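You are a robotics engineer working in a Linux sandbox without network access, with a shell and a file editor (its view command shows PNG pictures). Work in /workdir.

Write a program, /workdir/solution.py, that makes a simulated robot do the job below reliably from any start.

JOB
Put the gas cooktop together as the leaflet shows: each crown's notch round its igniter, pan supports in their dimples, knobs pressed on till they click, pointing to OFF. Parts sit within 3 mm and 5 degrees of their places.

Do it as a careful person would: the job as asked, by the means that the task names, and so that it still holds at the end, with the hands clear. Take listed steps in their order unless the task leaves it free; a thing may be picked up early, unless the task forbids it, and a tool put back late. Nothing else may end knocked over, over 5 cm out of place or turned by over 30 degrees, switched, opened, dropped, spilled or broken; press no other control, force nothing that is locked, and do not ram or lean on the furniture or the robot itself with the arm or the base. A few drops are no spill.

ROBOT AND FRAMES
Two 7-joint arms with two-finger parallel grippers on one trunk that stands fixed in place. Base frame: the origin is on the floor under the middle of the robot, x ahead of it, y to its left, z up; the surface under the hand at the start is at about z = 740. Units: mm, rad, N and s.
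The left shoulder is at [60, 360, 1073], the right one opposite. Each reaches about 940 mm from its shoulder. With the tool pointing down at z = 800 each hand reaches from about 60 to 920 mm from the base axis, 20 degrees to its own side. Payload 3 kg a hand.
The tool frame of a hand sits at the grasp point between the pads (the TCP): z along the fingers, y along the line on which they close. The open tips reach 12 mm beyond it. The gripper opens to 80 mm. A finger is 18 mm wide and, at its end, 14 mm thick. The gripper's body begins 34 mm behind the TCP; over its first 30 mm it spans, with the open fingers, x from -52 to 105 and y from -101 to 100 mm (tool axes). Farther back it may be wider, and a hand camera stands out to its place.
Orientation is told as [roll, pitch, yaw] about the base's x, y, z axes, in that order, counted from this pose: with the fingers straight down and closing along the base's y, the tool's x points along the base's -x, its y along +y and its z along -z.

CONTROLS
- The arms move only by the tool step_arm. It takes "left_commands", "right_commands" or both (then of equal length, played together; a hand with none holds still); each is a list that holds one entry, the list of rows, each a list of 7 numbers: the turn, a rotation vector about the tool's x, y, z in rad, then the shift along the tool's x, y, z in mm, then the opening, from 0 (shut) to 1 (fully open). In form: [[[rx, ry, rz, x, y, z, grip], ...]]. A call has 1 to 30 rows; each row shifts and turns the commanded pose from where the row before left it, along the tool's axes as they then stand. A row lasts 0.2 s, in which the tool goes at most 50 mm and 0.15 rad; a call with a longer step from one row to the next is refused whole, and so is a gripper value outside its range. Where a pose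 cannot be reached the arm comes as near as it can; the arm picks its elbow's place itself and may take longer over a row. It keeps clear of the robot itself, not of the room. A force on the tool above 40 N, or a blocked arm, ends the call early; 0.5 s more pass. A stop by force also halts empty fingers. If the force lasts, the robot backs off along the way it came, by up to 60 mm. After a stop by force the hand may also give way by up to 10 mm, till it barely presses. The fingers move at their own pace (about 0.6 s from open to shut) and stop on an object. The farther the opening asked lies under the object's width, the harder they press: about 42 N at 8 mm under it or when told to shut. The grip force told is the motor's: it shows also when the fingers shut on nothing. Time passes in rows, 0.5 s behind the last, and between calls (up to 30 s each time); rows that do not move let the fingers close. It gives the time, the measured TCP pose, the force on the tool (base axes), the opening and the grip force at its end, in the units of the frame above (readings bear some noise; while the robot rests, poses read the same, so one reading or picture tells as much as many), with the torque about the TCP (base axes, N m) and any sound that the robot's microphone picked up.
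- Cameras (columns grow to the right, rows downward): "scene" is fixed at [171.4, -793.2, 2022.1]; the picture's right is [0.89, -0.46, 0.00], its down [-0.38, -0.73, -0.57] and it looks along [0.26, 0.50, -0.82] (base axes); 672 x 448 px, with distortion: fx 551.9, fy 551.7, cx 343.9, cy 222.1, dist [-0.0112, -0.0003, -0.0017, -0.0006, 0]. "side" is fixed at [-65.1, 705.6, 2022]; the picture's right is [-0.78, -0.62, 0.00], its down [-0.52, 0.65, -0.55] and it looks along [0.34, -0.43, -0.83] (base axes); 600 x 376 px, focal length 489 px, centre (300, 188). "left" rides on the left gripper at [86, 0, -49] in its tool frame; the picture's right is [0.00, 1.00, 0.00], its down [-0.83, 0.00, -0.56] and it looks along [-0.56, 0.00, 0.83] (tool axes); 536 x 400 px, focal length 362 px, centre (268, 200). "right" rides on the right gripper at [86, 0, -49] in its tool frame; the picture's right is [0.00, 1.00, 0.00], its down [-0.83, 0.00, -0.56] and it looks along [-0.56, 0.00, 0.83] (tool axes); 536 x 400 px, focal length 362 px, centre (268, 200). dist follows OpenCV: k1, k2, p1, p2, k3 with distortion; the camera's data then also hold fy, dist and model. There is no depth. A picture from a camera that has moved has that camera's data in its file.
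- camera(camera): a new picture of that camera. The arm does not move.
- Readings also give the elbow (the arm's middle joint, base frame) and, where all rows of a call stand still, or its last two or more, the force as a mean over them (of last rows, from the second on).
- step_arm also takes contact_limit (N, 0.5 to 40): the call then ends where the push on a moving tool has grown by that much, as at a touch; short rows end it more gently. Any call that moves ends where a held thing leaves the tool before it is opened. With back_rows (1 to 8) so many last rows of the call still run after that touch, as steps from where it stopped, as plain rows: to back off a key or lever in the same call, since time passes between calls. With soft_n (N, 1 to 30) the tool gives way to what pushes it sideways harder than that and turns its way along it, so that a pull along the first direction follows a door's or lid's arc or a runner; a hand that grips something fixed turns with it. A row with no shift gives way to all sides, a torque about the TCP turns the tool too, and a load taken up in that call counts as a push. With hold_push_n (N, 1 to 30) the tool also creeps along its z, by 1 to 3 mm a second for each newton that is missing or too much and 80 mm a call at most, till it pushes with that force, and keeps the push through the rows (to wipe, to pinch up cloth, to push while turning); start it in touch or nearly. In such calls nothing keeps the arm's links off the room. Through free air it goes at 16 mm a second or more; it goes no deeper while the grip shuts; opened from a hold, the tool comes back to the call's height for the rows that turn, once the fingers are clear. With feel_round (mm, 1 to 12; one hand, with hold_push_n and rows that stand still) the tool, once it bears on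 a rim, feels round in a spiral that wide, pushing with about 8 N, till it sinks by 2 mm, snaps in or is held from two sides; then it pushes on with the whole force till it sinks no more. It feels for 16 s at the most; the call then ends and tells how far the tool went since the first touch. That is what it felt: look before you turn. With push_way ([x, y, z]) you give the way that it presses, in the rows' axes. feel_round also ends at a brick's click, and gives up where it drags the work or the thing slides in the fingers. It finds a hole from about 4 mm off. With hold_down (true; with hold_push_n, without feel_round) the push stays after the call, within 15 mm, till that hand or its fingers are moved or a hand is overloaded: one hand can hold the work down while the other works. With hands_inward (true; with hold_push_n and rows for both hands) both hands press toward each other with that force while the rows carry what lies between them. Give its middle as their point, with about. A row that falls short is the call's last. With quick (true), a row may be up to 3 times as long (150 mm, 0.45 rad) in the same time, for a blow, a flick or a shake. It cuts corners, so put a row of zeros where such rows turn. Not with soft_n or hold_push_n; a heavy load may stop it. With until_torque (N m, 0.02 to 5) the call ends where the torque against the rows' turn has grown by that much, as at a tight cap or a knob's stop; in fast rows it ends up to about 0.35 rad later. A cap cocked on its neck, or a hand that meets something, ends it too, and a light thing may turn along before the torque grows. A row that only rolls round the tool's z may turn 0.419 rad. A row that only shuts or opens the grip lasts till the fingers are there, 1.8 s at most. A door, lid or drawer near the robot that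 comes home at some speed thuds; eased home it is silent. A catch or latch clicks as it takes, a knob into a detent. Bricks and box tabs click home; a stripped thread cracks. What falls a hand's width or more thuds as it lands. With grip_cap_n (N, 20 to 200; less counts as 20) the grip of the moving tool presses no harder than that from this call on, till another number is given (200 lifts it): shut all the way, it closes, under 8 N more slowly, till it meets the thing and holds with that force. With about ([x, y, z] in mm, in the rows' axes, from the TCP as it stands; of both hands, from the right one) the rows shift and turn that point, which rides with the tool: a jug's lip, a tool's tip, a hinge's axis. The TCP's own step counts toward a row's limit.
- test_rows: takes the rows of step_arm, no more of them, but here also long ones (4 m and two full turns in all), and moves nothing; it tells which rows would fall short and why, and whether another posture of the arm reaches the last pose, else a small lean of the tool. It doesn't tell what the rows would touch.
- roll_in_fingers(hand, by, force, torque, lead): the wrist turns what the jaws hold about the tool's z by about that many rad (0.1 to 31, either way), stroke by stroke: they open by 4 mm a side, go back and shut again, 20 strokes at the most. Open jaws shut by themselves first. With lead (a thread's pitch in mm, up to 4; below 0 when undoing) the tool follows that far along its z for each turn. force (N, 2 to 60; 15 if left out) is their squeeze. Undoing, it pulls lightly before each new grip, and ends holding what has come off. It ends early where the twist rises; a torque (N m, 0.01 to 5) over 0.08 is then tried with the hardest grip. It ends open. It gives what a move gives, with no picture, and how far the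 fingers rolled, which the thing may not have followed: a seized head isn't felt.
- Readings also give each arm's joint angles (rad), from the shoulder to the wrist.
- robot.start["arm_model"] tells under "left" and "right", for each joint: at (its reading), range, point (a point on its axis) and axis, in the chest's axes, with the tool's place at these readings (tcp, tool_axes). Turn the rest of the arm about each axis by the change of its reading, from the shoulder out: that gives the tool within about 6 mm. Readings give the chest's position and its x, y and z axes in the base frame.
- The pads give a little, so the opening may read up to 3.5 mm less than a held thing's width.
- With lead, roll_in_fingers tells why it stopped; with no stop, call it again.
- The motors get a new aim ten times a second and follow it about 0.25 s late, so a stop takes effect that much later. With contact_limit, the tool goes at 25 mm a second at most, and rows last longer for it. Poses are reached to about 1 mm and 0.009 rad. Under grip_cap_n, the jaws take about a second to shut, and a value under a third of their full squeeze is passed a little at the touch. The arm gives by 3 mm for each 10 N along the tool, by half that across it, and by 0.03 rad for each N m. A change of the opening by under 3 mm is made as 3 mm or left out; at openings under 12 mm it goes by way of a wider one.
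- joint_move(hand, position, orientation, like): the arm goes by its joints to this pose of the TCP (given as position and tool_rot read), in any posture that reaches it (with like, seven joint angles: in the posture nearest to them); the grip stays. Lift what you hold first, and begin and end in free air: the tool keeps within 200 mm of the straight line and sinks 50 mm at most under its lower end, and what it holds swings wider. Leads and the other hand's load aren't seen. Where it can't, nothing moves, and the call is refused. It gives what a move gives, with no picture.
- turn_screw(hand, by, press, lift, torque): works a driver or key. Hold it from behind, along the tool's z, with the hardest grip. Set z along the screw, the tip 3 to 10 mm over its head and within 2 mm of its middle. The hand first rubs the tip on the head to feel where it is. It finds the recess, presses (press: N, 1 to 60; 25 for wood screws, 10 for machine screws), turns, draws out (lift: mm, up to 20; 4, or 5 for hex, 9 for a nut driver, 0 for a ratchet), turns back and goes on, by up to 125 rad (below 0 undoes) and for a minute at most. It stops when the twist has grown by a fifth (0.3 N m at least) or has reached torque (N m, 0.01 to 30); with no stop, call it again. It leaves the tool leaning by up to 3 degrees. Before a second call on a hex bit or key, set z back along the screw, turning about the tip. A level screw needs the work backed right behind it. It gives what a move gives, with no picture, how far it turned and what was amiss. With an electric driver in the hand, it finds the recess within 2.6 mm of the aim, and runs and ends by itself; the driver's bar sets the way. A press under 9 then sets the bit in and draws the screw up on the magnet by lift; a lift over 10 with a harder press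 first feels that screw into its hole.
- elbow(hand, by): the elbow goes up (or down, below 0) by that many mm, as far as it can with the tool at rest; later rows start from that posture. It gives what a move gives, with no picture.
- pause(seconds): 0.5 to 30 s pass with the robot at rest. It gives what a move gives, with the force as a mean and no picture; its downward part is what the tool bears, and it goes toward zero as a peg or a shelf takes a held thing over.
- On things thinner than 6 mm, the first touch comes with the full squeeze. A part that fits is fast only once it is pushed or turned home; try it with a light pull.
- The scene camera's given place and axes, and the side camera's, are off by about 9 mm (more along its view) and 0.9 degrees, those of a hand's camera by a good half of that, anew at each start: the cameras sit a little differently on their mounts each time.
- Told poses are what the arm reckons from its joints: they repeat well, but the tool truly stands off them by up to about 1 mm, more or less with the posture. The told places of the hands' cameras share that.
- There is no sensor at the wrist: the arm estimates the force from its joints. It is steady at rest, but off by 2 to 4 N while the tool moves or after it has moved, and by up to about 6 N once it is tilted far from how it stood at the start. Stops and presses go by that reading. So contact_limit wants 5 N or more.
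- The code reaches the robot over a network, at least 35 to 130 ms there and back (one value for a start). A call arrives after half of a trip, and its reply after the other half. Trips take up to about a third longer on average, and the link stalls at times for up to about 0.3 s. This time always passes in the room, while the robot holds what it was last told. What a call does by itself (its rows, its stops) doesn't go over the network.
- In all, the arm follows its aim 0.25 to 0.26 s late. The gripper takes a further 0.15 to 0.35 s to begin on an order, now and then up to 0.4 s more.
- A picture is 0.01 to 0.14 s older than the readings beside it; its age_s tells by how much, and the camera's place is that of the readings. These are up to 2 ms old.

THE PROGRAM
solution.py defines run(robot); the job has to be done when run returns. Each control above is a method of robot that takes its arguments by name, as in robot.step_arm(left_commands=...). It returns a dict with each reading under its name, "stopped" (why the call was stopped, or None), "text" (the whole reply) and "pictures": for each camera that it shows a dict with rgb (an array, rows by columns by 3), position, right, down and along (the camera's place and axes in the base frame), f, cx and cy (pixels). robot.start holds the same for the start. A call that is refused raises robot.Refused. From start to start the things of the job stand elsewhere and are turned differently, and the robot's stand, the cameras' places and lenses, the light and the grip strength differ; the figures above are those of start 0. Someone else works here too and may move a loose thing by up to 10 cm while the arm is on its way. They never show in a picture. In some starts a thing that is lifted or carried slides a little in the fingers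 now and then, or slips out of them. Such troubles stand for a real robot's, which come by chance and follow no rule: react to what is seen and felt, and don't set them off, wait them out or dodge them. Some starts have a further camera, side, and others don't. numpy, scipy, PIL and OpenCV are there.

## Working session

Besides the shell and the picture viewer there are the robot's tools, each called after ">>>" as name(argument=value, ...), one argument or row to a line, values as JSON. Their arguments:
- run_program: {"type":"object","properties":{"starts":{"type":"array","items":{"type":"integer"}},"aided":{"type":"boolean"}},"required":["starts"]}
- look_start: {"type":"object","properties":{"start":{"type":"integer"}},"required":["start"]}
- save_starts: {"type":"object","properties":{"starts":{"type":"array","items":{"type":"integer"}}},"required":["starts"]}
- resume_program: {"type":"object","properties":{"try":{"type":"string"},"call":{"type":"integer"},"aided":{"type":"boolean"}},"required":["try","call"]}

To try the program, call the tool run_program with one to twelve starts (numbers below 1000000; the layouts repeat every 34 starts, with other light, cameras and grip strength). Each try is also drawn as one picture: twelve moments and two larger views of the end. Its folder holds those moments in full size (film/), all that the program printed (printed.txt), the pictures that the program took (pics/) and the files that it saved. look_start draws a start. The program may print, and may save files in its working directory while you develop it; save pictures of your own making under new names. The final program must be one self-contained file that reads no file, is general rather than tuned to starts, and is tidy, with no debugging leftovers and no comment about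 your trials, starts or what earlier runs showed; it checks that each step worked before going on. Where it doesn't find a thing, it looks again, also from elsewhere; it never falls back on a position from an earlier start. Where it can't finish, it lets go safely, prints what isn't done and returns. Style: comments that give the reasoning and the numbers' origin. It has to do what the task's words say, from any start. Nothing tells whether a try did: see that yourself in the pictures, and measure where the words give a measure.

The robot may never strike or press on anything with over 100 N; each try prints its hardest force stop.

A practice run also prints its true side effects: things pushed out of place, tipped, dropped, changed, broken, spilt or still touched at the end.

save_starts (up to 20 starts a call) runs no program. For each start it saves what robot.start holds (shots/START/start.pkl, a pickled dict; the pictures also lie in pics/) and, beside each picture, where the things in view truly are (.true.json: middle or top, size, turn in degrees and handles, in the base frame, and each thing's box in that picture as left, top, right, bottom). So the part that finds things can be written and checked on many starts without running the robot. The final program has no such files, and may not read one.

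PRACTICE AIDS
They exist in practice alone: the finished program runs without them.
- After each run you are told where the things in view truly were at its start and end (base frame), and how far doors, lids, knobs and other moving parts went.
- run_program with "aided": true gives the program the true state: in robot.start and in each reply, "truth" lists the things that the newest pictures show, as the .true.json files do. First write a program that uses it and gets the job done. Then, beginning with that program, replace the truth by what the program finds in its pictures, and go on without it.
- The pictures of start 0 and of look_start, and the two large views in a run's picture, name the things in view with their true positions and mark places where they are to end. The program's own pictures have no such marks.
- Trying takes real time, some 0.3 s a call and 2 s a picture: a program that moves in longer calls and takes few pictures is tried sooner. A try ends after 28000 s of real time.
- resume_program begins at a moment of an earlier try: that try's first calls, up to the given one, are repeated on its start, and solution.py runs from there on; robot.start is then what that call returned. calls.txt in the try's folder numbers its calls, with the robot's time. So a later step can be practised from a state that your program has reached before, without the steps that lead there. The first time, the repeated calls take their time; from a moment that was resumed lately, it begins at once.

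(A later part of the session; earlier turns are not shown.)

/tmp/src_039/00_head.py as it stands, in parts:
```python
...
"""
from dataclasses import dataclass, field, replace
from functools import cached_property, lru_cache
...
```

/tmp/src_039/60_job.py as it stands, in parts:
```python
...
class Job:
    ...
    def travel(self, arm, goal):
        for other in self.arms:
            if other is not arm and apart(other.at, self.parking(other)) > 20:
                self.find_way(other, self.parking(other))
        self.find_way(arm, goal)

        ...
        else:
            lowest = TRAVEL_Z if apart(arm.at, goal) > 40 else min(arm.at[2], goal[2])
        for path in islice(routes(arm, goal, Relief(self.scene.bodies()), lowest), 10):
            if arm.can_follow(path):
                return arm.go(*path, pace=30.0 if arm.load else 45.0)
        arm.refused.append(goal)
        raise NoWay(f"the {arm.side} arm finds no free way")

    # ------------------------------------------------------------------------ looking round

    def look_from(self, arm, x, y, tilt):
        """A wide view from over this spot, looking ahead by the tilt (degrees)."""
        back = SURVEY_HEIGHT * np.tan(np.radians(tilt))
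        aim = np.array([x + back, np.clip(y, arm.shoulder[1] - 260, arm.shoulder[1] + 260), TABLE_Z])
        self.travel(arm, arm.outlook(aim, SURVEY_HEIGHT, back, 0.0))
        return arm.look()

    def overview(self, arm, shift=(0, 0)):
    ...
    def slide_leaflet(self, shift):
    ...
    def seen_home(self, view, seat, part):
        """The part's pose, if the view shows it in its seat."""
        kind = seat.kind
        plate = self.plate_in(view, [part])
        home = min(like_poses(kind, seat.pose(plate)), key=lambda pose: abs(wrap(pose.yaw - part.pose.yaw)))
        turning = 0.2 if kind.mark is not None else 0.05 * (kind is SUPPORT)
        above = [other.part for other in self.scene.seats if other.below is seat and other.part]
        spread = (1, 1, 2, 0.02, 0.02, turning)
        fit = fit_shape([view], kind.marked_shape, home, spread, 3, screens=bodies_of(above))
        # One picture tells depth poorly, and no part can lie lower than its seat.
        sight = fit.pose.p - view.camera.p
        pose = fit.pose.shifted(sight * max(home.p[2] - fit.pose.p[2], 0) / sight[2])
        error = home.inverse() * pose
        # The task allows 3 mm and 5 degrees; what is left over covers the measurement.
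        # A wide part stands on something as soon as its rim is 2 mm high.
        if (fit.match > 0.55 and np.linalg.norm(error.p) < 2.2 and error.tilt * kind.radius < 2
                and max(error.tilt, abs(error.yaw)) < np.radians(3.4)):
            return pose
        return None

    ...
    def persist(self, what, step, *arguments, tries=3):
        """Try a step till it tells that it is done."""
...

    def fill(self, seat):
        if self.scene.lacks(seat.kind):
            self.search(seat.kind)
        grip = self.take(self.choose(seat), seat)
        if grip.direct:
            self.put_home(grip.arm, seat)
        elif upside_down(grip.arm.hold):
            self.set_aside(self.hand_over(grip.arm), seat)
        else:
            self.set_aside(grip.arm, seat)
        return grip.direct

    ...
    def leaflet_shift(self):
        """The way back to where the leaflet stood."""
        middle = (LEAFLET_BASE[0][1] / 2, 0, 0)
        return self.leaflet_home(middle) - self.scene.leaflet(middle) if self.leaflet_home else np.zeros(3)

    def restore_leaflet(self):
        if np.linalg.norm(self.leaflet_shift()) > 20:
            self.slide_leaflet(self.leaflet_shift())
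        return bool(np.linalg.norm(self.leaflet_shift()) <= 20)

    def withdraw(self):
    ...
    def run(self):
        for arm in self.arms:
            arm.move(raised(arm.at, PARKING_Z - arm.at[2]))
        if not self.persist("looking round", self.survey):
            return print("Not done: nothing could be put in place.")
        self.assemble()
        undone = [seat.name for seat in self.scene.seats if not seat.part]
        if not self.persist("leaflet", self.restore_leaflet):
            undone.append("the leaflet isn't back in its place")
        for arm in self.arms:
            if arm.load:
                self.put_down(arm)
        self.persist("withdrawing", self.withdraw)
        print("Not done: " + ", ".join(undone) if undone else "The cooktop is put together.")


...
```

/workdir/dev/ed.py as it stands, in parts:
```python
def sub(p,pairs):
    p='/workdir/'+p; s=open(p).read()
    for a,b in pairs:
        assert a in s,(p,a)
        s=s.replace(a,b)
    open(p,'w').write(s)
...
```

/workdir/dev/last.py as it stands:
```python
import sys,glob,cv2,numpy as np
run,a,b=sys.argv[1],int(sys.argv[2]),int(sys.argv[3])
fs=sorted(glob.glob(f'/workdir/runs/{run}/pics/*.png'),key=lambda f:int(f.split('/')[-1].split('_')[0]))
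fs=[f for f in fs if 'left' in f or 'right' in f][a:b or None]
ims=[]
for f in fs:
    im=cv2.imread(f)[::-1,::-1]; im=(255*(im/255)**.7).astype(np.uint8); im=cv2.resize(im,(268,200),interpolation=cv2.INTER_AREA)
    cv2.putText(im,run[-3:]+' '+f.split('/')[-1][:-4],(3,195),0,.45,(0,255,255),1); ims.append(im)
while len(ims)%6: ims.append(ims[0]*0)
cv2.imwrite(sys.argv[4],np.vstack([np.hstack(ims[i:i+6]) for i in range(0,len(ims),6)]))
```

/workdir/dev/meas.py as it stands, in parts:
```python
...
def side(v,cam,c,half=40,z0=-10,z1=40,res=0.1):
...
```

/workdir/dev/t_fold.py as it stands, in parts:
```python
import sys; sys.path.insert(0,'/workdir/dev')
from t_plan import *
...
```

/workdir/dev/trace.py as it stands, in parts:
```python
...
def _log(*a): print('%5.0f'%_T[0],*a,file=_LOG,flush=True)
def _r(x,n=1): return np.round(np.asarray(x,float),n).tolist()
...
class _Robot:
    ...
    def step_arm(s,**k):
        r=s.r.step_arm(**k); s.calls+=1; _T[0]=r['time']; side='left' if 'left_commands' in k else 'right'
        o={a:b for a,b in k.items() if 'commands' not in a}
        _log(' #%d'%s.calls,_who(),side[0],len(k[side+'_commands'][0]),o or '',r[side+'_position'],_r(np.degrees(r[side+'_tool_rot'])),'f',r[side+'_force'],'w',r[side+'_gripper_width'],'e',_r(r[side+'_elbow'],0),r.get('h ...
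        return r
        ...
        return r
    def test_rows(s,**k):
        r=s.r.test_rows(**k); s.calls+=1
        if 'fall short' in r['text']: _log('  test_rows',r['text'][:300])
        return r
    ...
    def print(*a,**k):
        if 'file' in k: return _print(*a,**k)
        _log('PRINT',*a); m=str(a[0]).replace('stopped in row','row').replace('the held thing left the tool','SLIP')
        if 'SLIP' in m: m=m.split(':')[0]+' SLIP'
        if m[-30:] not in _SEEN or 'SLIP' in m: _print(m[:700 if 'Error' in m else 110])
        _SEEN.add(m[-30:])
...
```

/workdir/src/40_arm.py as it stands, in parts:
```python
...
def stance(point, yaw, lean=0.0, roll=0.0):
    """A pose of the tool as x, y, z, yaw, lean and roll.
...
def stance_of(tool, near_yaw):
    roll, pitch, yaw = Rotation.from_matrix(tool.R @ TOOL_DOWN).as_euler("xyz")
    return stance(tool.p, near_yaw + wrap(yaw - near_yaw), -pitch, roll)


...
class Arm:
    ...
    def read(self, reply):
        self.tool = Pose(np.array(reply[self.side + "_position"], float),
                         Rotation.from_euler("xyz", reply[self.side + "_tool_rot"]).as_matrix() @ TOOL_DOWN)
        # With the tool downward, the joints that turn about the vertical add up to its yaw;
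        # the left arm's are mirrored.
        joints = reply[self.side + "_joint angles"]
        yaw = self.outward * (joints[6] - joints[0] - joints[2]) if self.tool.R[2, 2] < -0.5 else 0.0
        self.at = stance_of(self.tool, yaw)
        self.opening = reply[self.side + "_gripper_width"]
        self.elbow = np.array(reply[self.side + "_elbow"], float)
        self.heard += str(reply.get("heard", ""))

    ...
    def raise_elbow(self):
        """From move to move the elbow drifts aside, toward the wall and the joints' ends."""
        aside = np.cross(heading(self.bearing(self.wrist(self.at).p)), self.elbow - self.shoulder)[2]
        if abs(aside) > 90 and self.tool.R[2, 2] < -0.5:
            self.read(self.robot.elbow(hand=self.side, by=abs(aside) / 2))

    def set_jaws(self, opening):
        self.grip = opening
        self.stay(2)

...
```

```bash
cd /workdir && cat > /tmp/e.py <<'EOF'
import sys; sys.path.insert(0,'/workdir/dev')
from ed import sub
sub('src/00_head.py',[('from dataclasses import','from contextlib import suppress\nfrom dataclasses import')])
sub('src/40_arm.py',[
('''        self.at = stance_of(self.tool, yaw)
''','''        self.at = stance_of(self.tool, yaw)
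        # Near the robot the first and third joints turn against each other, by up to 5.7 rad.
        self.wound = abs(joints[0] - joints[2]) > 2.4
'''),
('''    def set_jaws(self, opening):
''','''    def unwind(self):
        """Turn the shoulder's joints back to their middles; the hand has to be stretched ahead."""
        self.raise_elbow()
        self.read(self.robot.joint_move(hand=self.side, position=self.at[:3].tolist(), orientation=[0, 0, 0],
                                        like=[0, 0, 0, 2.0, 0, 1.15, 0]))

    def set_jaws(self, opening):
''')])
sub('src/60_job.py',[
('''    # ------------------------------------------------------------------------ looking round
''','''    def unwind(self):
        """A shoulder that has wound up to a joint's end can't swing the elbow out of the way."""
        for arm in self.arms:
            if arm.wound:
                with suppress(Setback, self.refusal):
                    # Here the upper arm stands upright, so the hand stays all but still.
                    self.travel(arm, stance(arm.shoulder + (555, 0, 30), 0))
                    arm.unwind()

    # ------------------------------------------------------------------------ looking round
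'''),
('''    def fill(self, seat):
''','''    def fill(self, seat):
        self.unwind()
'''),
('np.radians(3.4)','np.radians(3.0)'),
('''    def restore_leaflet(self):
        if np.linalg.norm(self.leaflet_shift()) > 20:
            self.slide_leaflet(self.leaflet_shift())
        return bool(np.linalg.norm(self.leaflet_shift()) <= 20)
''','''    def leaflet_astray(self):
        return np.linalg.norm(self.leaflet_shift()) > 20

    def restore_leaflet(self):
        if self.leaflet_astray():
            self.slide_leaflet(self.leaflet_shift())
        return not self.leaflet_astray()
'''),
('''        if not self.persist("leaflet", self.restore_leaflet):
''','''        self.persist("leaflet", self.restore_leaflet)
        if self.leaflet_astray():
''')])
sub('dev/trace.py',[
("'e',_r(r[side+'_elbow'],0),r.get('heard','')","'e',_r(r[side+'_elbow'],0),'q',_r(r[side+'_joint angles'][:4]),r.get('heard','')"),
('''    def test_rows(s,**k):
''','''    def joint_move(s,**k):
        try: r=s.r.joint_move(**k)
        except s.Refused as e: _log('UNWIND refused',str(e)[:200]); raise
        s.calls+=1; _T[0]=r['time']; side=k['hand']
        _log(' #%d'%s.calls,'UNWIND',side[0],r[side+'_position'],_r(r[side+'_joint angles']),(r['stopped'] or '')[:130])
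        return r
    def test_rows(s,**k):
''')])
EOF
python /tmp/e.py && python dev/build.py dev/trace.py; python -c "print([(s,s%34) for s in (321,342,344,353,355,356,357,360,361,365,368,373)])"
```

```text
2105 lines
[(321, 15), (342, 2), (344, 4), (353, 13), (355, 15), (356, 16), (357, 17), (360, 20), (361, 21), (365, 25), (368, 28), (373, 33)]
```

>>> run_program(
  starts=[321,342,344,353,355,356,357,360,361,365,368,373],
  aided=false,
)

```text
start 321: the program ran to its end; ended at 504 s after 355 calls; force stops 0; side effects: none; picture: runs/047_start321/film.png
truly, at the start (base frame, mm): large burner crown middle [647.0, 508.0, 751.0], turned 85.0 degrees; large burner cap middle [498.0, 569.0, 746.0], turned -113.0 degrees; pan support middle [312.0, 560.0, 762.0], turned -174.0 degrees; spindle seal middle [781.0, -119.0, 744.0], turned 35.0 degrees; small burner crown middle [602.0, -456.0, 751.0], turned -159.0 degrees; small burner cap middle [464.0, -406.0, 746.0], turned 93.0 degrees; pan support middle [311.0, -259.0, 762.0], turned -102.0 degrees; spindle seal middle [550.0, -224.0, 744.0], turned 121.0 degrees; cooktop knob middle [525.0, -319.0, 753.0], turned 120.0 degrees; cooktop knob middle [640.0, -113.0, 753.0], turned 7.0 degrees; leaflet middle [768.0, 176.0, 873.0], turned -77.0 degrees
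truly, at the end (base frame, mm): large burner crown middle [405.0, 260.0, 804.0], turned -91.0 degrees; large burner cap middle [405.0, 260.0, 816.0], turned -153.0 degrees; pan support middle [405.0, 260.0, 812.0], turned -180.0 degrees; small burner crown middle [405.0, 65.0, 804.0], turned -90.0 degrees; small burner cap middle [405.0, 66.0, 816.0], turned 153.0 degrees; pan support middle [404.0, 65.0, 812.0], turned 0.0 degrees; spindle seal middle [460.0, -77.0, 794.0], turned 142.0 degrees; cooktop knob middle [350.0, -78.0, 805.0], turned -87.0 degrees; cooktop knob middle [460.0, -78.0, 805.0], turned -91.0 degrees
near seal: the spindle seal has been moved
far knob SLIP
The cooktop is put together.
time 504 real 471 cpu 38 calls 355 pics 86

start 342: the program ran to its end; ended at 674 s after 411 calls; force stops 0; side effects: none; picture: runs/047_start342/film.png
truly, at the start (base frame, mm): large burner crown middle [496.0, 793.0, 751.0], turned 113.0 degrees; large burner cap middle [511.0, 641.0, 746.0], turned 73.0 degrees; pan support middle [313.0, 809.0, 762.0], turned -171.0 degrees; spindle seal middle [834.0, 124.0, 744.0], turned 76.0 degrees; small burner crown middle [607.0, 46.0, 751.0], turned 96.0 degrees; small burner cap middle [468.0, -17.0, 746.0], turned -121.0 degrees; pan support middle [309.0, -57.0, 762.0], turned -171.0 degrees; spindle seal middle [471.0, -236.0, 744.0], turned -160.0 degrees; cooktop knob middle [699.0, -189.0, 753.0], turned -86.0 degrees; cooktop knob middle [761.0, 48.0, 753.0], turned 79.0 degrees; leaflet middle [693.0, 321.0, 873.0], turned -93.0 degrees
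truly, at the end (base frame, mm): large burner crown middle [405.0, 459.0, 804.0], turned -90.0 degrees; large burner cap middle [405.0, 459.0, 816.0], turned 173.0 degrees; pan support middle [405.0, 460.0, 812.0], turned -180.0 degrees; spindle seal middle [350.0, 122.0, 794.0], turned 116.0 degrees; small burner crown middle [406.0, 266.0, 804.0], turned -90.0 degrees; small burner cap middle [405.0, 265.0, 816.0], turned -37.0 degrees; pan support middle [405.0, 266.0, 812.0], turned 180.0 degrees; cooktop knob middle [460.0, 122.0, 805.0], turned -90.0 degrees; cooktop knob middle [350.0, 122.0, 805.0], turned -90.0 degrees; bearing ring middle [580.0, -635.0, 744.0], turned -90.0 degrees; bearing ring middle [560.0, -725.0, 744.0], turned -90.0 degrees; chrome base ring middle [550.0, -815.0, 745.0], turned -90.0 degrees
small crown SLIP
pan support over the large burner SLIP
near knob: the knob has been moved
The cooktop is put together.
time 674 real 574 cpu 70 calls 411 pics 95

start 344: the program ran to its end; ended at 469 s after 320 calls; force stops 0; side effects: none; picture: runs/047_start344/film.png
truly, at the start (base frame, mm): large burner crown middle [527.0, 338.0, 751.0], turned 171.0 degrees; large burner cap middle [576.0, 489.0, 746.0], turned 166.0 degrees; pan support middle [320.0, 411.0, 762.0], turned -101.0 degrees; spindle seal middle [609.0, -275.0, 744.0], turned -95.0 degrees; small burner crown middle [860.0, -352.0, 751.0], turned -155.0 degrees; small burner cap middle [249.0, -281.0, 746.0], turned -46.0 degrees; pan support middle [340.0, -476.0, 762.0], turned 55.0 degrees; spindle seal middle [459.0, -310.0, 744.0], turned 180.0 degrees; cooktop knob middle [719.0, -204.0, 753.0], turned -16.0 degrees; cooktop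 knob middle [660.0, -341.0, 753.0], turned -14.0 degrees; leaflet middle [745.0, 67.0, 873.0], turned -97.0 degrees
truly, at the end (base frame, mm): large burner crown middle [406.0, 161.0, 804.0], turned -90.0 degrees; large burner cap middle [406.0, 160.0, 816.0], turned 125.0 degrees; pan support middle [405.0, -36.0, 812.0], turned 180.0 degrees; spindle seal middle [460.0, -177.0, 794.0], turned -14.0 degrees; small burner crown middle [406.0, -35.0, 804.0], turned -91.0 degrees; small burner cap middle [405.0, -34.0, 816.0], turned 171.0 degrees; pan support middle [405.0, 160.0, 812.0], turned 90.0 degrees; spindle seal middle [350.0, -178.0, 794.0], turned 158.0 degrees; cooktop knob middle [350.0, -178.0, 805.0], turned -92.0 degrees; cooktop knob middle [460.0, -178.0, 805.0], turned -93.0 degrees
The cooktop is put together.
time 469 real 435 cpu 32 calls 320 pics 80

start 353: the program ran to its end; ended at 440 s after 310 calls; force stops 0; side effects: none; picture: runs/047_start353/film.png
truly, at the start (base frame, mm): large burner crown middle [368.0, 451.0, 751.0], turned 44.0 degrees; large burner cap middle [586.0, 582.0, 746.0], turned -13.0 degrees; pan support middle [428.0, 616.0, 762.0], turned -89.0 degrees; spindle seal middle [715.0, -259.0, 744.0], turned 16.0 degrees; small burner crown middle [685.0, -417.0, 751.0], turned -126.0 degrees; small burner cap middle [546.0, -361.0, 746.0], turned 14.0 degrees; pan support middle [301.0, -273.0, 762.0], turned -113.0 degrees; spindle seal middle [531.0, -250.0, 744.0], turned 64.0 degrees; cooktop knob middle [596.0, -142.0, 753.0], turned 164.0 degrees; cooktop knob middle [496.0, -193.0, 753.0], turned -72.0 degrees; leaflet middle [721.0, 141.0, 873.0], turned -97.0 degrees
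truly, at the end (base frame, mm): pan support middle [405.0, 260.0, 812.0], turned -90.0 degrees; small burner crown middle [406.0, 65.0, 804.0], turned -90.0 degrees; small burner cap middle [405.0, 65.0, 816.0], turned 74.0 degrees; pan support middle [405.0, 65.0, 812.0], turned -90.0 degrees; cooktop knob middle [350.0, -78.0, 805.0], turned -90.0 degrees; cooktop knob middle [460.0, -78.0, 805.0], turned -90.0 degrees
pan support over the small burner SLIP
The cooktop is put together.
time 440 real 399 cpu 38 calls 310 pics 78

start 355: the program ran to its end; ended at 434 s after 304 calls; force stops 0; side effects: none; picture: runs/047_start355/film.png
truly, at the start (base frame, mm): large burner crown middle [647.0, 508.0, 751.0], turned 85.0 degrees; large burner cap middle [498.0, 569.0, 746.0], turned -113.0 degrees; pan support middle [312.0, 560.0, 762.0], turned -174.0 degrees; spindle seal middle [781.0, -119.0, 744.0], turned 35.0 degrees; small burner crown middle [602.0, -456.0, 751.0], turned -159.0 degrees; small burner cap middle [464.0, -406.0, 746.0], turned 93.0 degrees; pan support middle [311.0, -259.0, 762.0], turned -102.0 degrees; spindle seal middle [550.0, -224.0, 744.0], turned 121.0 degrees; cooktop knob middle [525.0, -319.0, 753.0], turned 120.0 degrees; cooktop knob middle [640.0, -113.0, 753.0], turned 7.0 degrees; leaflet middle [768.0, 176.0, 873.0], turned -77.0 degrees
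truly, at the end (base frame, mm): large burner crown middle [405.0, 260.0, 804.0], turned -91.0 degrees; large burner cap middle [404.0, 260.0, 816.0], turned -153.0 degrees; pan support middle [406.0, 65.0, 812.0], turned 90.0 degrees; small burner crown middle [405.0, 65.0, 804.0], turned -90.0 degrees; small burner cap middle [405.0, 65.0, 816.0], turned 153.0 degrees; pan support middle [405.0, 260.0, 812.0], turned -90.0 degrees; spindle seal middle [460.0, -78.0, 794.0], turned 142.0 degrees; cooktop knob middle [460.0, -78.0, 805.0], turned -90.0 degrees; cooktop knob middle [350.0, -78.0, 805.0], turned -91.0 degrees
The cooktop is put together.
time 434 real 397 cpu 26 calls 304 pics 76

start 356: the program ran to its end; ended at 512 s after 350 calls; force stops 0; side effects: none; picture: runs/047_start356/film.png
truly, at the start (base frame, mm): large burner crown middle [636.0, 282.0, 751.0], turned 25.0 degrees; large burner cap middle [743.0, 238.0, 746.0], turned -98.0 degrees; pan support middle [423.0, 279.0, 762.0], turned 180.0 degrees; spindle seal middle [856.0, -476.0, 744.0], turned -158.0 degrees; small burner crown middle [645.0, -396.0, 751.0], turned -34.0 degrees; small burner cap middle [624.0, -521.0, 746.0], turned 123.0 degrees; pan support middle [445.0, -536.0, 762.0], turned 106.0 degrees; spindle seal middle [721.0, -597.0, 744.0], turned 20.0 degrees; cooktop knob middle [845.0, -561.0, 753.0], turned -54.0 degrees; cooktop knob middle [359.0, -378.0, 753.0], turned -130.0 degrees; leaflet middle [828.0, -51.0, 873.0], turned -90.0 degrees
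truly, at the end (base frame, mm): large burner crown middle [506.0, 60.0, 804.0], turned -90.0 degrees; large burner cap middle [505.0, 60.0, 816.0], turned -38.0 degrees; pan support middle [506.0, 60.0, 812.0], turned -180.0 degrees; spindle seal middle [450.0, -278.0, 794.0], turned -78.0 degrees; small burner crown middle [506.0, -135.0, 804.0], turned -91.0 degrees; small burner cap middle [505.0, -135.0, 816.0], turned 163.0 degrees; pan support middle [505.0, -135.0, 812.0], turned 180.0 degrees; spindle seal middle [560.0, -278.0, 794.0], turned -20.0 degrees; cooktop knob middle [450.0, -278.0, 805.0], turned -89.0 degrees; cooktop knob middle [560.0, -278.0, 805.0], turned -89.0 degrees
The cooktop is put together.
time 512 real 462 cpu 43 calls 350 pics 86

start 357: the program ran to its end; ended at 524 s after 348 calls; force stops 0; side effects: none; picture: runs/047_start357/film.png
truly, at the start (base frame, mm): large burner crown middle [595.0, 483.0, 751.0], turned 88.0 degrees; large burner cap middle [484.0, 503.0, 746.0], turned -145.0 degrees; pan support middle [311.0, 516.0, 762.0], turned -98.0 degrees; spindle seal middle [525.0, -257.0, 744.0], turned -139.0 degrees; small burner crown middle [336.0, -174.0, 751.0], turned 89.0 degrees; small burner cap middle [615.0, -421.0, 746.0], turned -48.0 degrees; pan support middle [337.0, -359.0, 762.0], turned 37.0 degrees; spindle seal middle [631.0, -266.0, 744.0], turned 17.0 degrees; cooktop knob middle [882.0, -225.0, 753.0], turned 9.0 degrees; cooktop knob middle [647.0, -345.0, 753.0], turned 90.0 degrees; leaflet middle [769.0, 133.0, 873.0], turned -108.0 degrees
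truly, at the end (base frame, mm): large burner crown middle [406.0, 260.0, 804.0], turned -89.0 degrees; large burner cap middle [405.0, 260.0, 816.0], turned 175.0 degrees; pan support middle [405.0, 260.0, 812.0], turned 180.0 degrees; spindle seal middle [460.0, -77.0, 794.0], turned -99.0 degrees; small burner crown middle [405.0, 65.0, 804.0], turned -89.0 degrees; small burner cap middle [405.0, 66.0, 816.0], turned -12.0 degrees; pan support middle [405.0, 66.0, 812.0], turned 90.0 degrees; spindle seal middle [350.0, -78.0, 794.0], turned 90.0 degrees; cooktop knob middle [350.0, -78.0, 805.0], turned -92.0 degrees; cooktop knob middle [460.0, -78.0, 805.0], turned -90.0 degrees
near seal: the spindle seal has been moved
The cooktop is put together.
time 524 real 466 cpu 36 calls 348 pics 86

start 360: the program ran to its end; ended at 539 s after 343 calls; force stops 0; side effects: none; picture: runs/047_start360/film.png
truly, at the start (base frame, mm): large burner crown middle [513.0, 655.0, 751.0], turned 13.0 degrees; large burner cap middle [652.0, 642.0, 746.0], turned -169.0 degrees; pan support middle [321.0, 740.0, 762.0], turned 33.0 degrees; spindle seal middle [587.0, -73.0, 744.0], turned 179.0 degrees; small burner crown middle [768.0, 27.0, 751.0], turned 41.0 degrees; small burner cap middle [662.0, 26.0, 746.0], turned -117.0 degrees; pan support middle [362.0, -103.0, 762.0], turned 164.0 degrees; spindle seal middle [748.0, -79.0, 744.0], turned 111.0 degrees; cooktop knob middle [546.0, -256.0, 753.0], turned 98.0 degrees; cooktop knob middle [687.0, -80.0, 753.0], turned -80.0 degrees
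truly, at the end (base frame, mm): large burner crown middle [406.0, 460.0, 804.0], turned -89.0 degrees; large burner cap middle [405.0, 461.0, 816.0], turned -149.0 degrees; pan support middle [405.0, 460.0, 812.0], turned 0.0 degrees; spindle seal middle [459.0, 122.0, 794.0], turned 159.0 degrees; small burner crown middle [406.0, 266.0, 804.0], turned -90.0 degrees; small burner cap middle [405.0, 265.0, 816.0], turned -137.0 degrees; pan support middle [405.0, 265.0, 812.0], turned 180.0 degrees; spindle seal middle [350.0, 123.0, 794.0], turned 151.0 degrees; cooktop knob middle [350.0, 122.0, 805.0], turned -88.0 degrees; cooktop knob middle [460.0, 122.0, 805.0], turned -90.0 degrees; bearing ring middle [580.0, -635.0, 744.0], turned -90.0 degrees; bearing ring middle [560.0, -725.0, 744.0], turned -90.0 degrees; chrome base ring middle [550.0, -815.0, 745.0], turned -90.0 degrees
near knob SLIP
near knob: the knob doesn't sit right
The cooktop is put together.
time 539 real 508 cpu 48 calls 343 pics 92

start 361: the program ran to its end; ended at 458 s after 333 calls; force stops 0; side effects: none; picture: runs/047_start361/film.png
truly, at the start (base frame, mm): large burner crown middle [588.0, 450.0, 751.0], turned -77.0 degrees; large burner cap middle [722.0, 496.0, 746.0], turned -108.0 degrees; pan support middle [379.0, 485.0, 762.0], turned -13.0 degrees; spindle seal middle [886.0, -200.0, 744.0], turned -47.0 degrees; small burner crown middle [597.0, -397.0, 751.0], turned 91.0 degrees; small burner cap middle [648.0, -311.0, 746.0], turned -133.0 degrees; pan support middle [416.0, -355.0, 762.0], turned 94.0 degrees; spindle seal middle [736.0, -368.0, 744.0], turned -9.0 degrees; cooktop knob middle [649.0, -135.0, 753.0], turned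 -51.0 degrees; cooktop knob middle [810.0, -247.0, 753.0], turned 145.0 degrees; leaflet middle [824.0, 99.0, 873.0], turned -92.0 degrees
truly, at the end (base frame, mm): large burner crown middle [455.0, 210.0, 804.0], turned -90.0 degrees; large burner cap middle [455.0, 211.0, 816.0], turned -148.0 degrees; pan support middle [455.0, 211.0, 812.0], turned -90.0 degrees; spindle seal middle [400.0, -127.0, 794.0], turned -48.0 degrees; small burner crown middle [456.0, 15.0, 804.0], turned -91.0 degrees; small burner cap middle [455.0, 15.0, 816.0], turned -93.0 degrees; pan support middle [456.0, 15.0, 812.0], turned 90.0 degrees; spindle seal middle [510.0, -128.0, 794.0], turned 70.0 degrees; cooktop knob middle [400.0, -128.0, 805.0], turned -89.0 degrees; cooktop knob middle [510.0, -128.0, 805.0], turned -90.0 degrees
large crown: the large crown has been moved
The cooktop is put together.
time 458 real 415 cpu 37 calls 333 pics 84

start 365: the program ran to its end; ended at 491 s after 326 calls; force stops 1, the hardest at 40 N; side effects: none; picture: runs/047_start365/film.png
truly, at the start (base frame, mm): large burner crown middle [549.0, 447.0, 751.0], turned -168.0 degrees; large burner cap middle [771.0, 507.0, 746.0], turned -136.0 degrees; pan support middle [361.0, 451.0, 762.0], turned -75.0 degrees; spindle seal middle [827.0, -152.0, 744.0], turned 32.0 degrees; small burner crown middle [899.0, -228.0, 751.0], turned 38.0 degrees; small burner cap middle [576.0, -393.0, 746.0], turned 173.0 degrees; pan support middle [363.0, -384.0, 762.0], turned 73.0 degrees; spindle seal middle [733.0, -451.0, 744.0], turned -87.0 degrees; cooktop knob middle [637.0, -254.0, 753.0], turned -33.0 degrees; cooktop knob middle [646.0, -132.0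, 753.0], turned 115.0 degrees; leaflet middle [797.0, 143.0, 873.0], turned -91.0 degrees
truly, at the end (base frame, mm): large burner crown middle [455.0, 210.0, 804.0], turned -90.0 degrees; large burner cap middle [456.0, 210.0, 816.0], turned -177.0 degrees; pan support middle [455.0, 211.0, 812.0], turned -90.0 degrees; small burner crown middle [455.0, 15.0, 804.0], turned -90.0 degrees; small burner cap middle [455.0, 15.0, 816.0], turned -147.0 degrees; pan support middle [455.0, 15.0, 812.0], turned 180.0 degrees; spindle seal middle [510.0, -127.0, 794.0], turned 12.0 degrees; cooktop knob middle [510.0, -128.0, 805.0], turned -90.0 degrees; cooktop knob middle [400.0, -128.0, 805.0], turned -90.0 degrees
The cooktop is put together.
time 491 real 443 cpu 36 calls 326 pics 80

start 368: the program ran to its end; ended at 548 s after 376 calls; force stops 0; side effects: none; picture: runs/047_start368/film.png
truly, at the start (base frame, mm): large burner crown middle [557.0, 397.0, 751.0], turned 163.0 degrees; large burner cap middle [669.0, 551.0, 746.0], turned 159.0 degrees; pan support middle [388.0, 513.0, 762.0], turned -7.0 degrees; spindle seal middle [617.0, -242.0, 744.0], turned 74.0 degrees; small burner crown middle [522.0, -227.0, 751.0], turned -93.0 degrees; small burner cap middle [746.0, -273.0, 746.0], turned -134.0 degrees; pan support middle [421.0, -411.0, 762.0], turned -94.0 degrees; spindle seal middle [635.0, -315.0, 744.0], turned 138.0 degrees; cooktop knob middle [873.0, -303.0, 753.0], turned -32.0 degrees; cooktop knob middle [590.0, -437.0, 753.0], turned 89.0 degrees; leaflet middle [725.0, 103.0, 873.0], turned -90.0 degrees
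truly, at the end (base frame, mm): large burner crown middle [456.0, 210.0, 804.0], turned -90.0 degrees; large burner cap middle [455.0, 210.0, 816.0], turned 119.0 degrees; pan support middle [454.0, 211.0, 812.0], turned 0.0 degrees; spindle seal middle [400.0, -127.0, 794.0], turned 53.0 degrees; small burner crown middle [456.0, 15.0, 804.0], turned -90.0 degrees; small burner cap middle [455.0, 15.0, 816.0], turned -94.0 degrees; pan support middle [455.0, 15.0, 812.0], turned -90.0 degrees; spindle seal middle [510.0, -128.0, 794.0], turned -122.0 degrees; cooktop knob middle [400.0, -128.0, 805.0], turned -91.0 degrees; cooktop knob middle [510.0, -128.0, 805.0], turned -89.0 degrees
near knob: the knob doesn't sit right
The cooktop is put together.
time 548 real 500 cpu 53 calls 376 pics 96

start 373: the program ran to its end; ended at 451 s after 311 calls; force stops 0; side effects: none; picture: runs/047_start373/film.png
truly, at the start (base frame, mm): large burner crown middle [586.0, 374.0, 751.0], turned -40.0 degrees; large burner cap middle [512.0, 512.0, 746.0], turned 88.0 degrees; pan support middle [310.0, 467.0, 762.0], turned -151.0 degrees; spindle seal middle [630.0, -540.0, 744.0], turned 25.0 degrees; small burner crown middle [611.0, -404.0, 751.0], turned -55.0 degrees; small burner cap middle [689.0, -325.0, 746.0], turned -89.0 degrees; pan support middle [434.0, -476.0, 762.0], turned -63.0 degrees; spindle seal middle [614.0, -318.0, 744.0], turned 86.0 degrees; cooktop knob middle [859.0, -258.0, 753.0], turned 55.0 degrees; cooktop knob middle [714.0, -471.0, 753.0], turned 107.0 degrees; leaflet middle [694.0, -29.0, 873.0], turned -94.0 degrees
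truly, at the end (base frame, mm): large burner crown middle [406.0, 160.0, 804.0], turned -90.0 degrees; large burner cap middle [405.0, 161.0, 816.0], turned 29.0 degrees; pan support middle [405.0, -35.0, 812.0], turned 180.0 degrees; spindle seal middle [460.0, -178.0, 794.0], turned 126.0 degrees; small burner crown middle [406.0, -35.0, 804.0], turned -90.0 degrees; small burner cap middle [405.0, -35.0, 816.0], turned -109.0 degrees; pan support middle [406.0, 160.0, 812.0], turned 0.0 degrees; spindle seal middle [350.0, -178.0, 794.0], turned 88.0 degrees; cooktop knob middle [350.0, -178.0, 805.0], turned -91.0 degrees; cooktop knob middle [460.0, -178.0, 805.0], turned -89.0 degrees
The cooktop is put together.
time 451 real 407 cpu 34 calls 311 pics 78
```

```bash
cd /workdir; rm -rf /tmp/src_047; cp -r src /tmp/src_047; python - <<'EOF'
import re,glob,numpy as np
for f in sorted(glob.glob('/workdir/runs/047*/trace.txt')):
    t=open(f).read()
    q=np.array([eval(m) for m in re.findall(r' q (\[.*?\])',t)])
    print(f.split('/')[3][-3:],'max|q1| %.1f |q3| %.1f q4 %.1f'%(np.abs(q[:,0]).max(),np.abs(q[:,2]).max(),q[:,3].max()),'refusals',t.count('test_rows'),'oor',t.count('out of reach'),[m[:70] for m in re.findall(r'UNWIND (.*)',t)])
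EOF
grep -h "passed its limit" runs/047*/trace.txt | cut -c1-250; python dev/last.py 047_start353 -24 0 v/a.png
```

```text
321 max|q1| 1.9 |q3| 2.5 q4 3.0 refusals 0 oor 0 ['r [615.2, -361.6, 1102.5] [-1.0, 0.0, 1.0, 2.0, -0.0, 1.2, 0.0] ']
342 max|q1| 0.8 |q3| 1.4 q4 3.0 refusals 0 oor 0 []
344 max|q1| 1.0 |q3| 1.1 q4 2.9 refusals 0 oor 0 []
353 max|q1| 1.1 |q3| 1.0 q4 3.0 refusals 0 oor 0 []
355 max|q1| 1.1 |q3| 1.0 q4 3.0 refusals 0 oor 0 []
356 max|q1| 0.9 |q3| 0.8 q4 3.0 refusals 0 oor 0 []
357 max|q1| 0.9 |q3| 0.8 q4 3.0 refusals 0 oor 0 []
360 max|q1| 1.1 |q3| 0.8 q4 3.0 refusals 0 oor 0 []
361 max|q1| 1.0 |q3| 0.9 q4 2.8 refusals 0 oor 0 []
365 max|q1| 0.9 |q3| 0.8 q4 2.9 refusals 0 oor 0 []
368 max|q1| 0.9 |q3| 0.9 q4 2.8 refusals 0 oor 0 []
373 max|q1| 2.7 |q3| 2.2 q4 3.0 refusals 0 oor 0 []
  395  #260 put_home r 10 {'hold_push_n': 6, 'feel_round': 4} [399.3, -127.4, 804.2] [0.0, 0.3, 70.2] f [-1.2, -1.0, 0.4] w 22.9 e [197.0, -295.0, 1363.0] q [0.3, 0.2, 0.2, 2.7]  stopped in row 10 (right hand): the force on the tool passed its limit 
```

View /workdir/v/a.png

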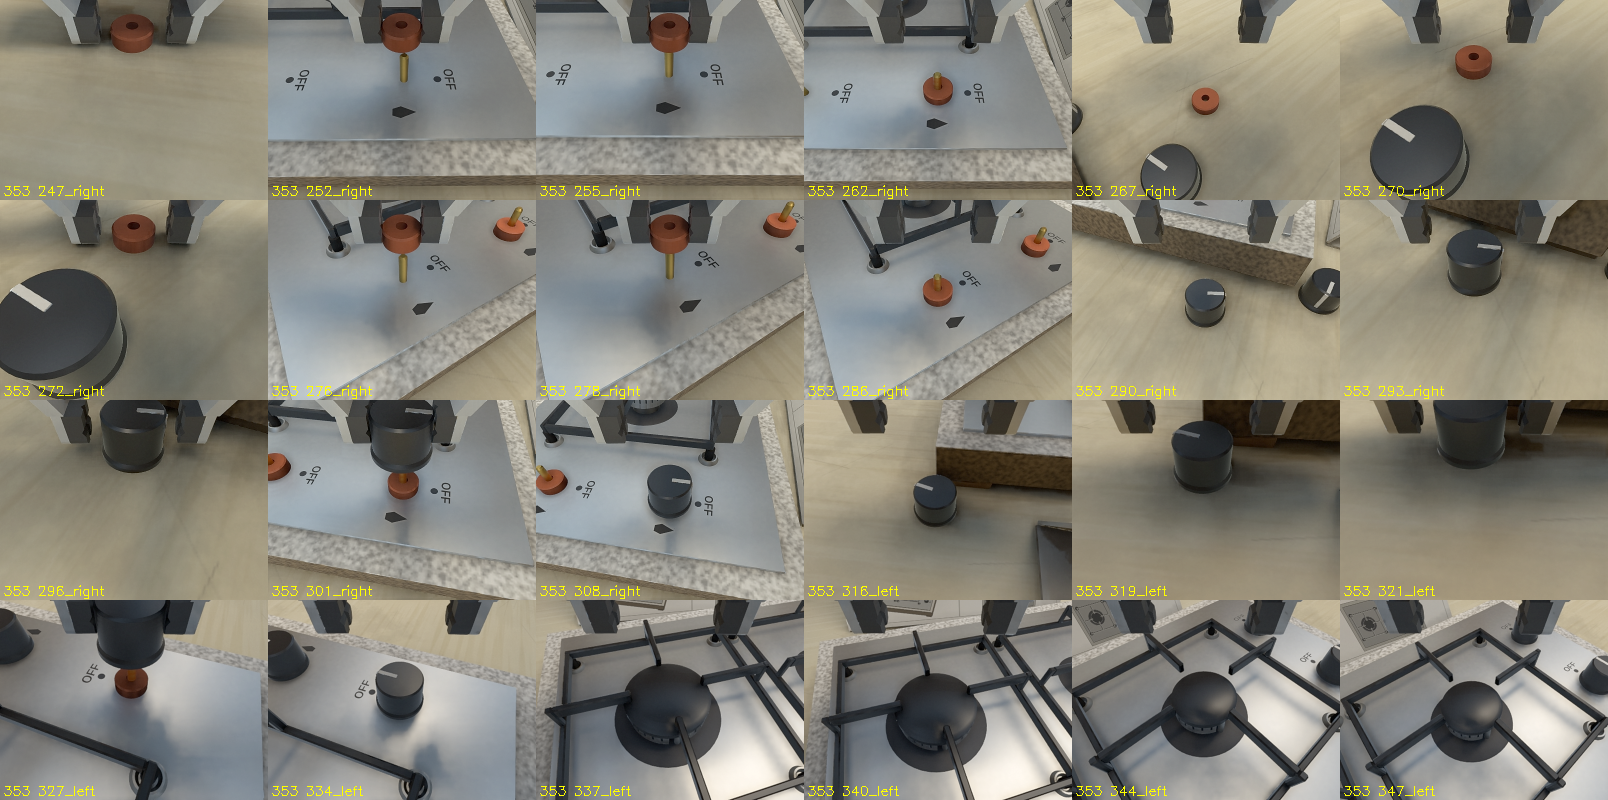

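```bash
cd /workdir && cat dev/build.py && python dev/build.py && python -c "import ast;ast.parse(open('solution.py').read())" && wc solution.py && awk '{ if (length($0)>m) m=length($0) } END {print m}' solution.py && grep -nE "open\(|imwrite|pickle|truth|DEBUG|TRACE|trace|start [0-9]|\.save" solution.py; diff -r src /tmp/src_047 && echo same
```

```text
import glob,sys
src=''.join(open(f).read() for f in sorted(glob.glob('/workdir/src/*.py')))
for extra in sys.argv[1:]: src+='\n\n'+open(extra).read()
open('/workdir/solution.py','w').write(src.rstrip()+'\n')
print(len(src.splitlines()),'lines')
2028 lines
 2028 12143 98317 solution.py
110
same
```

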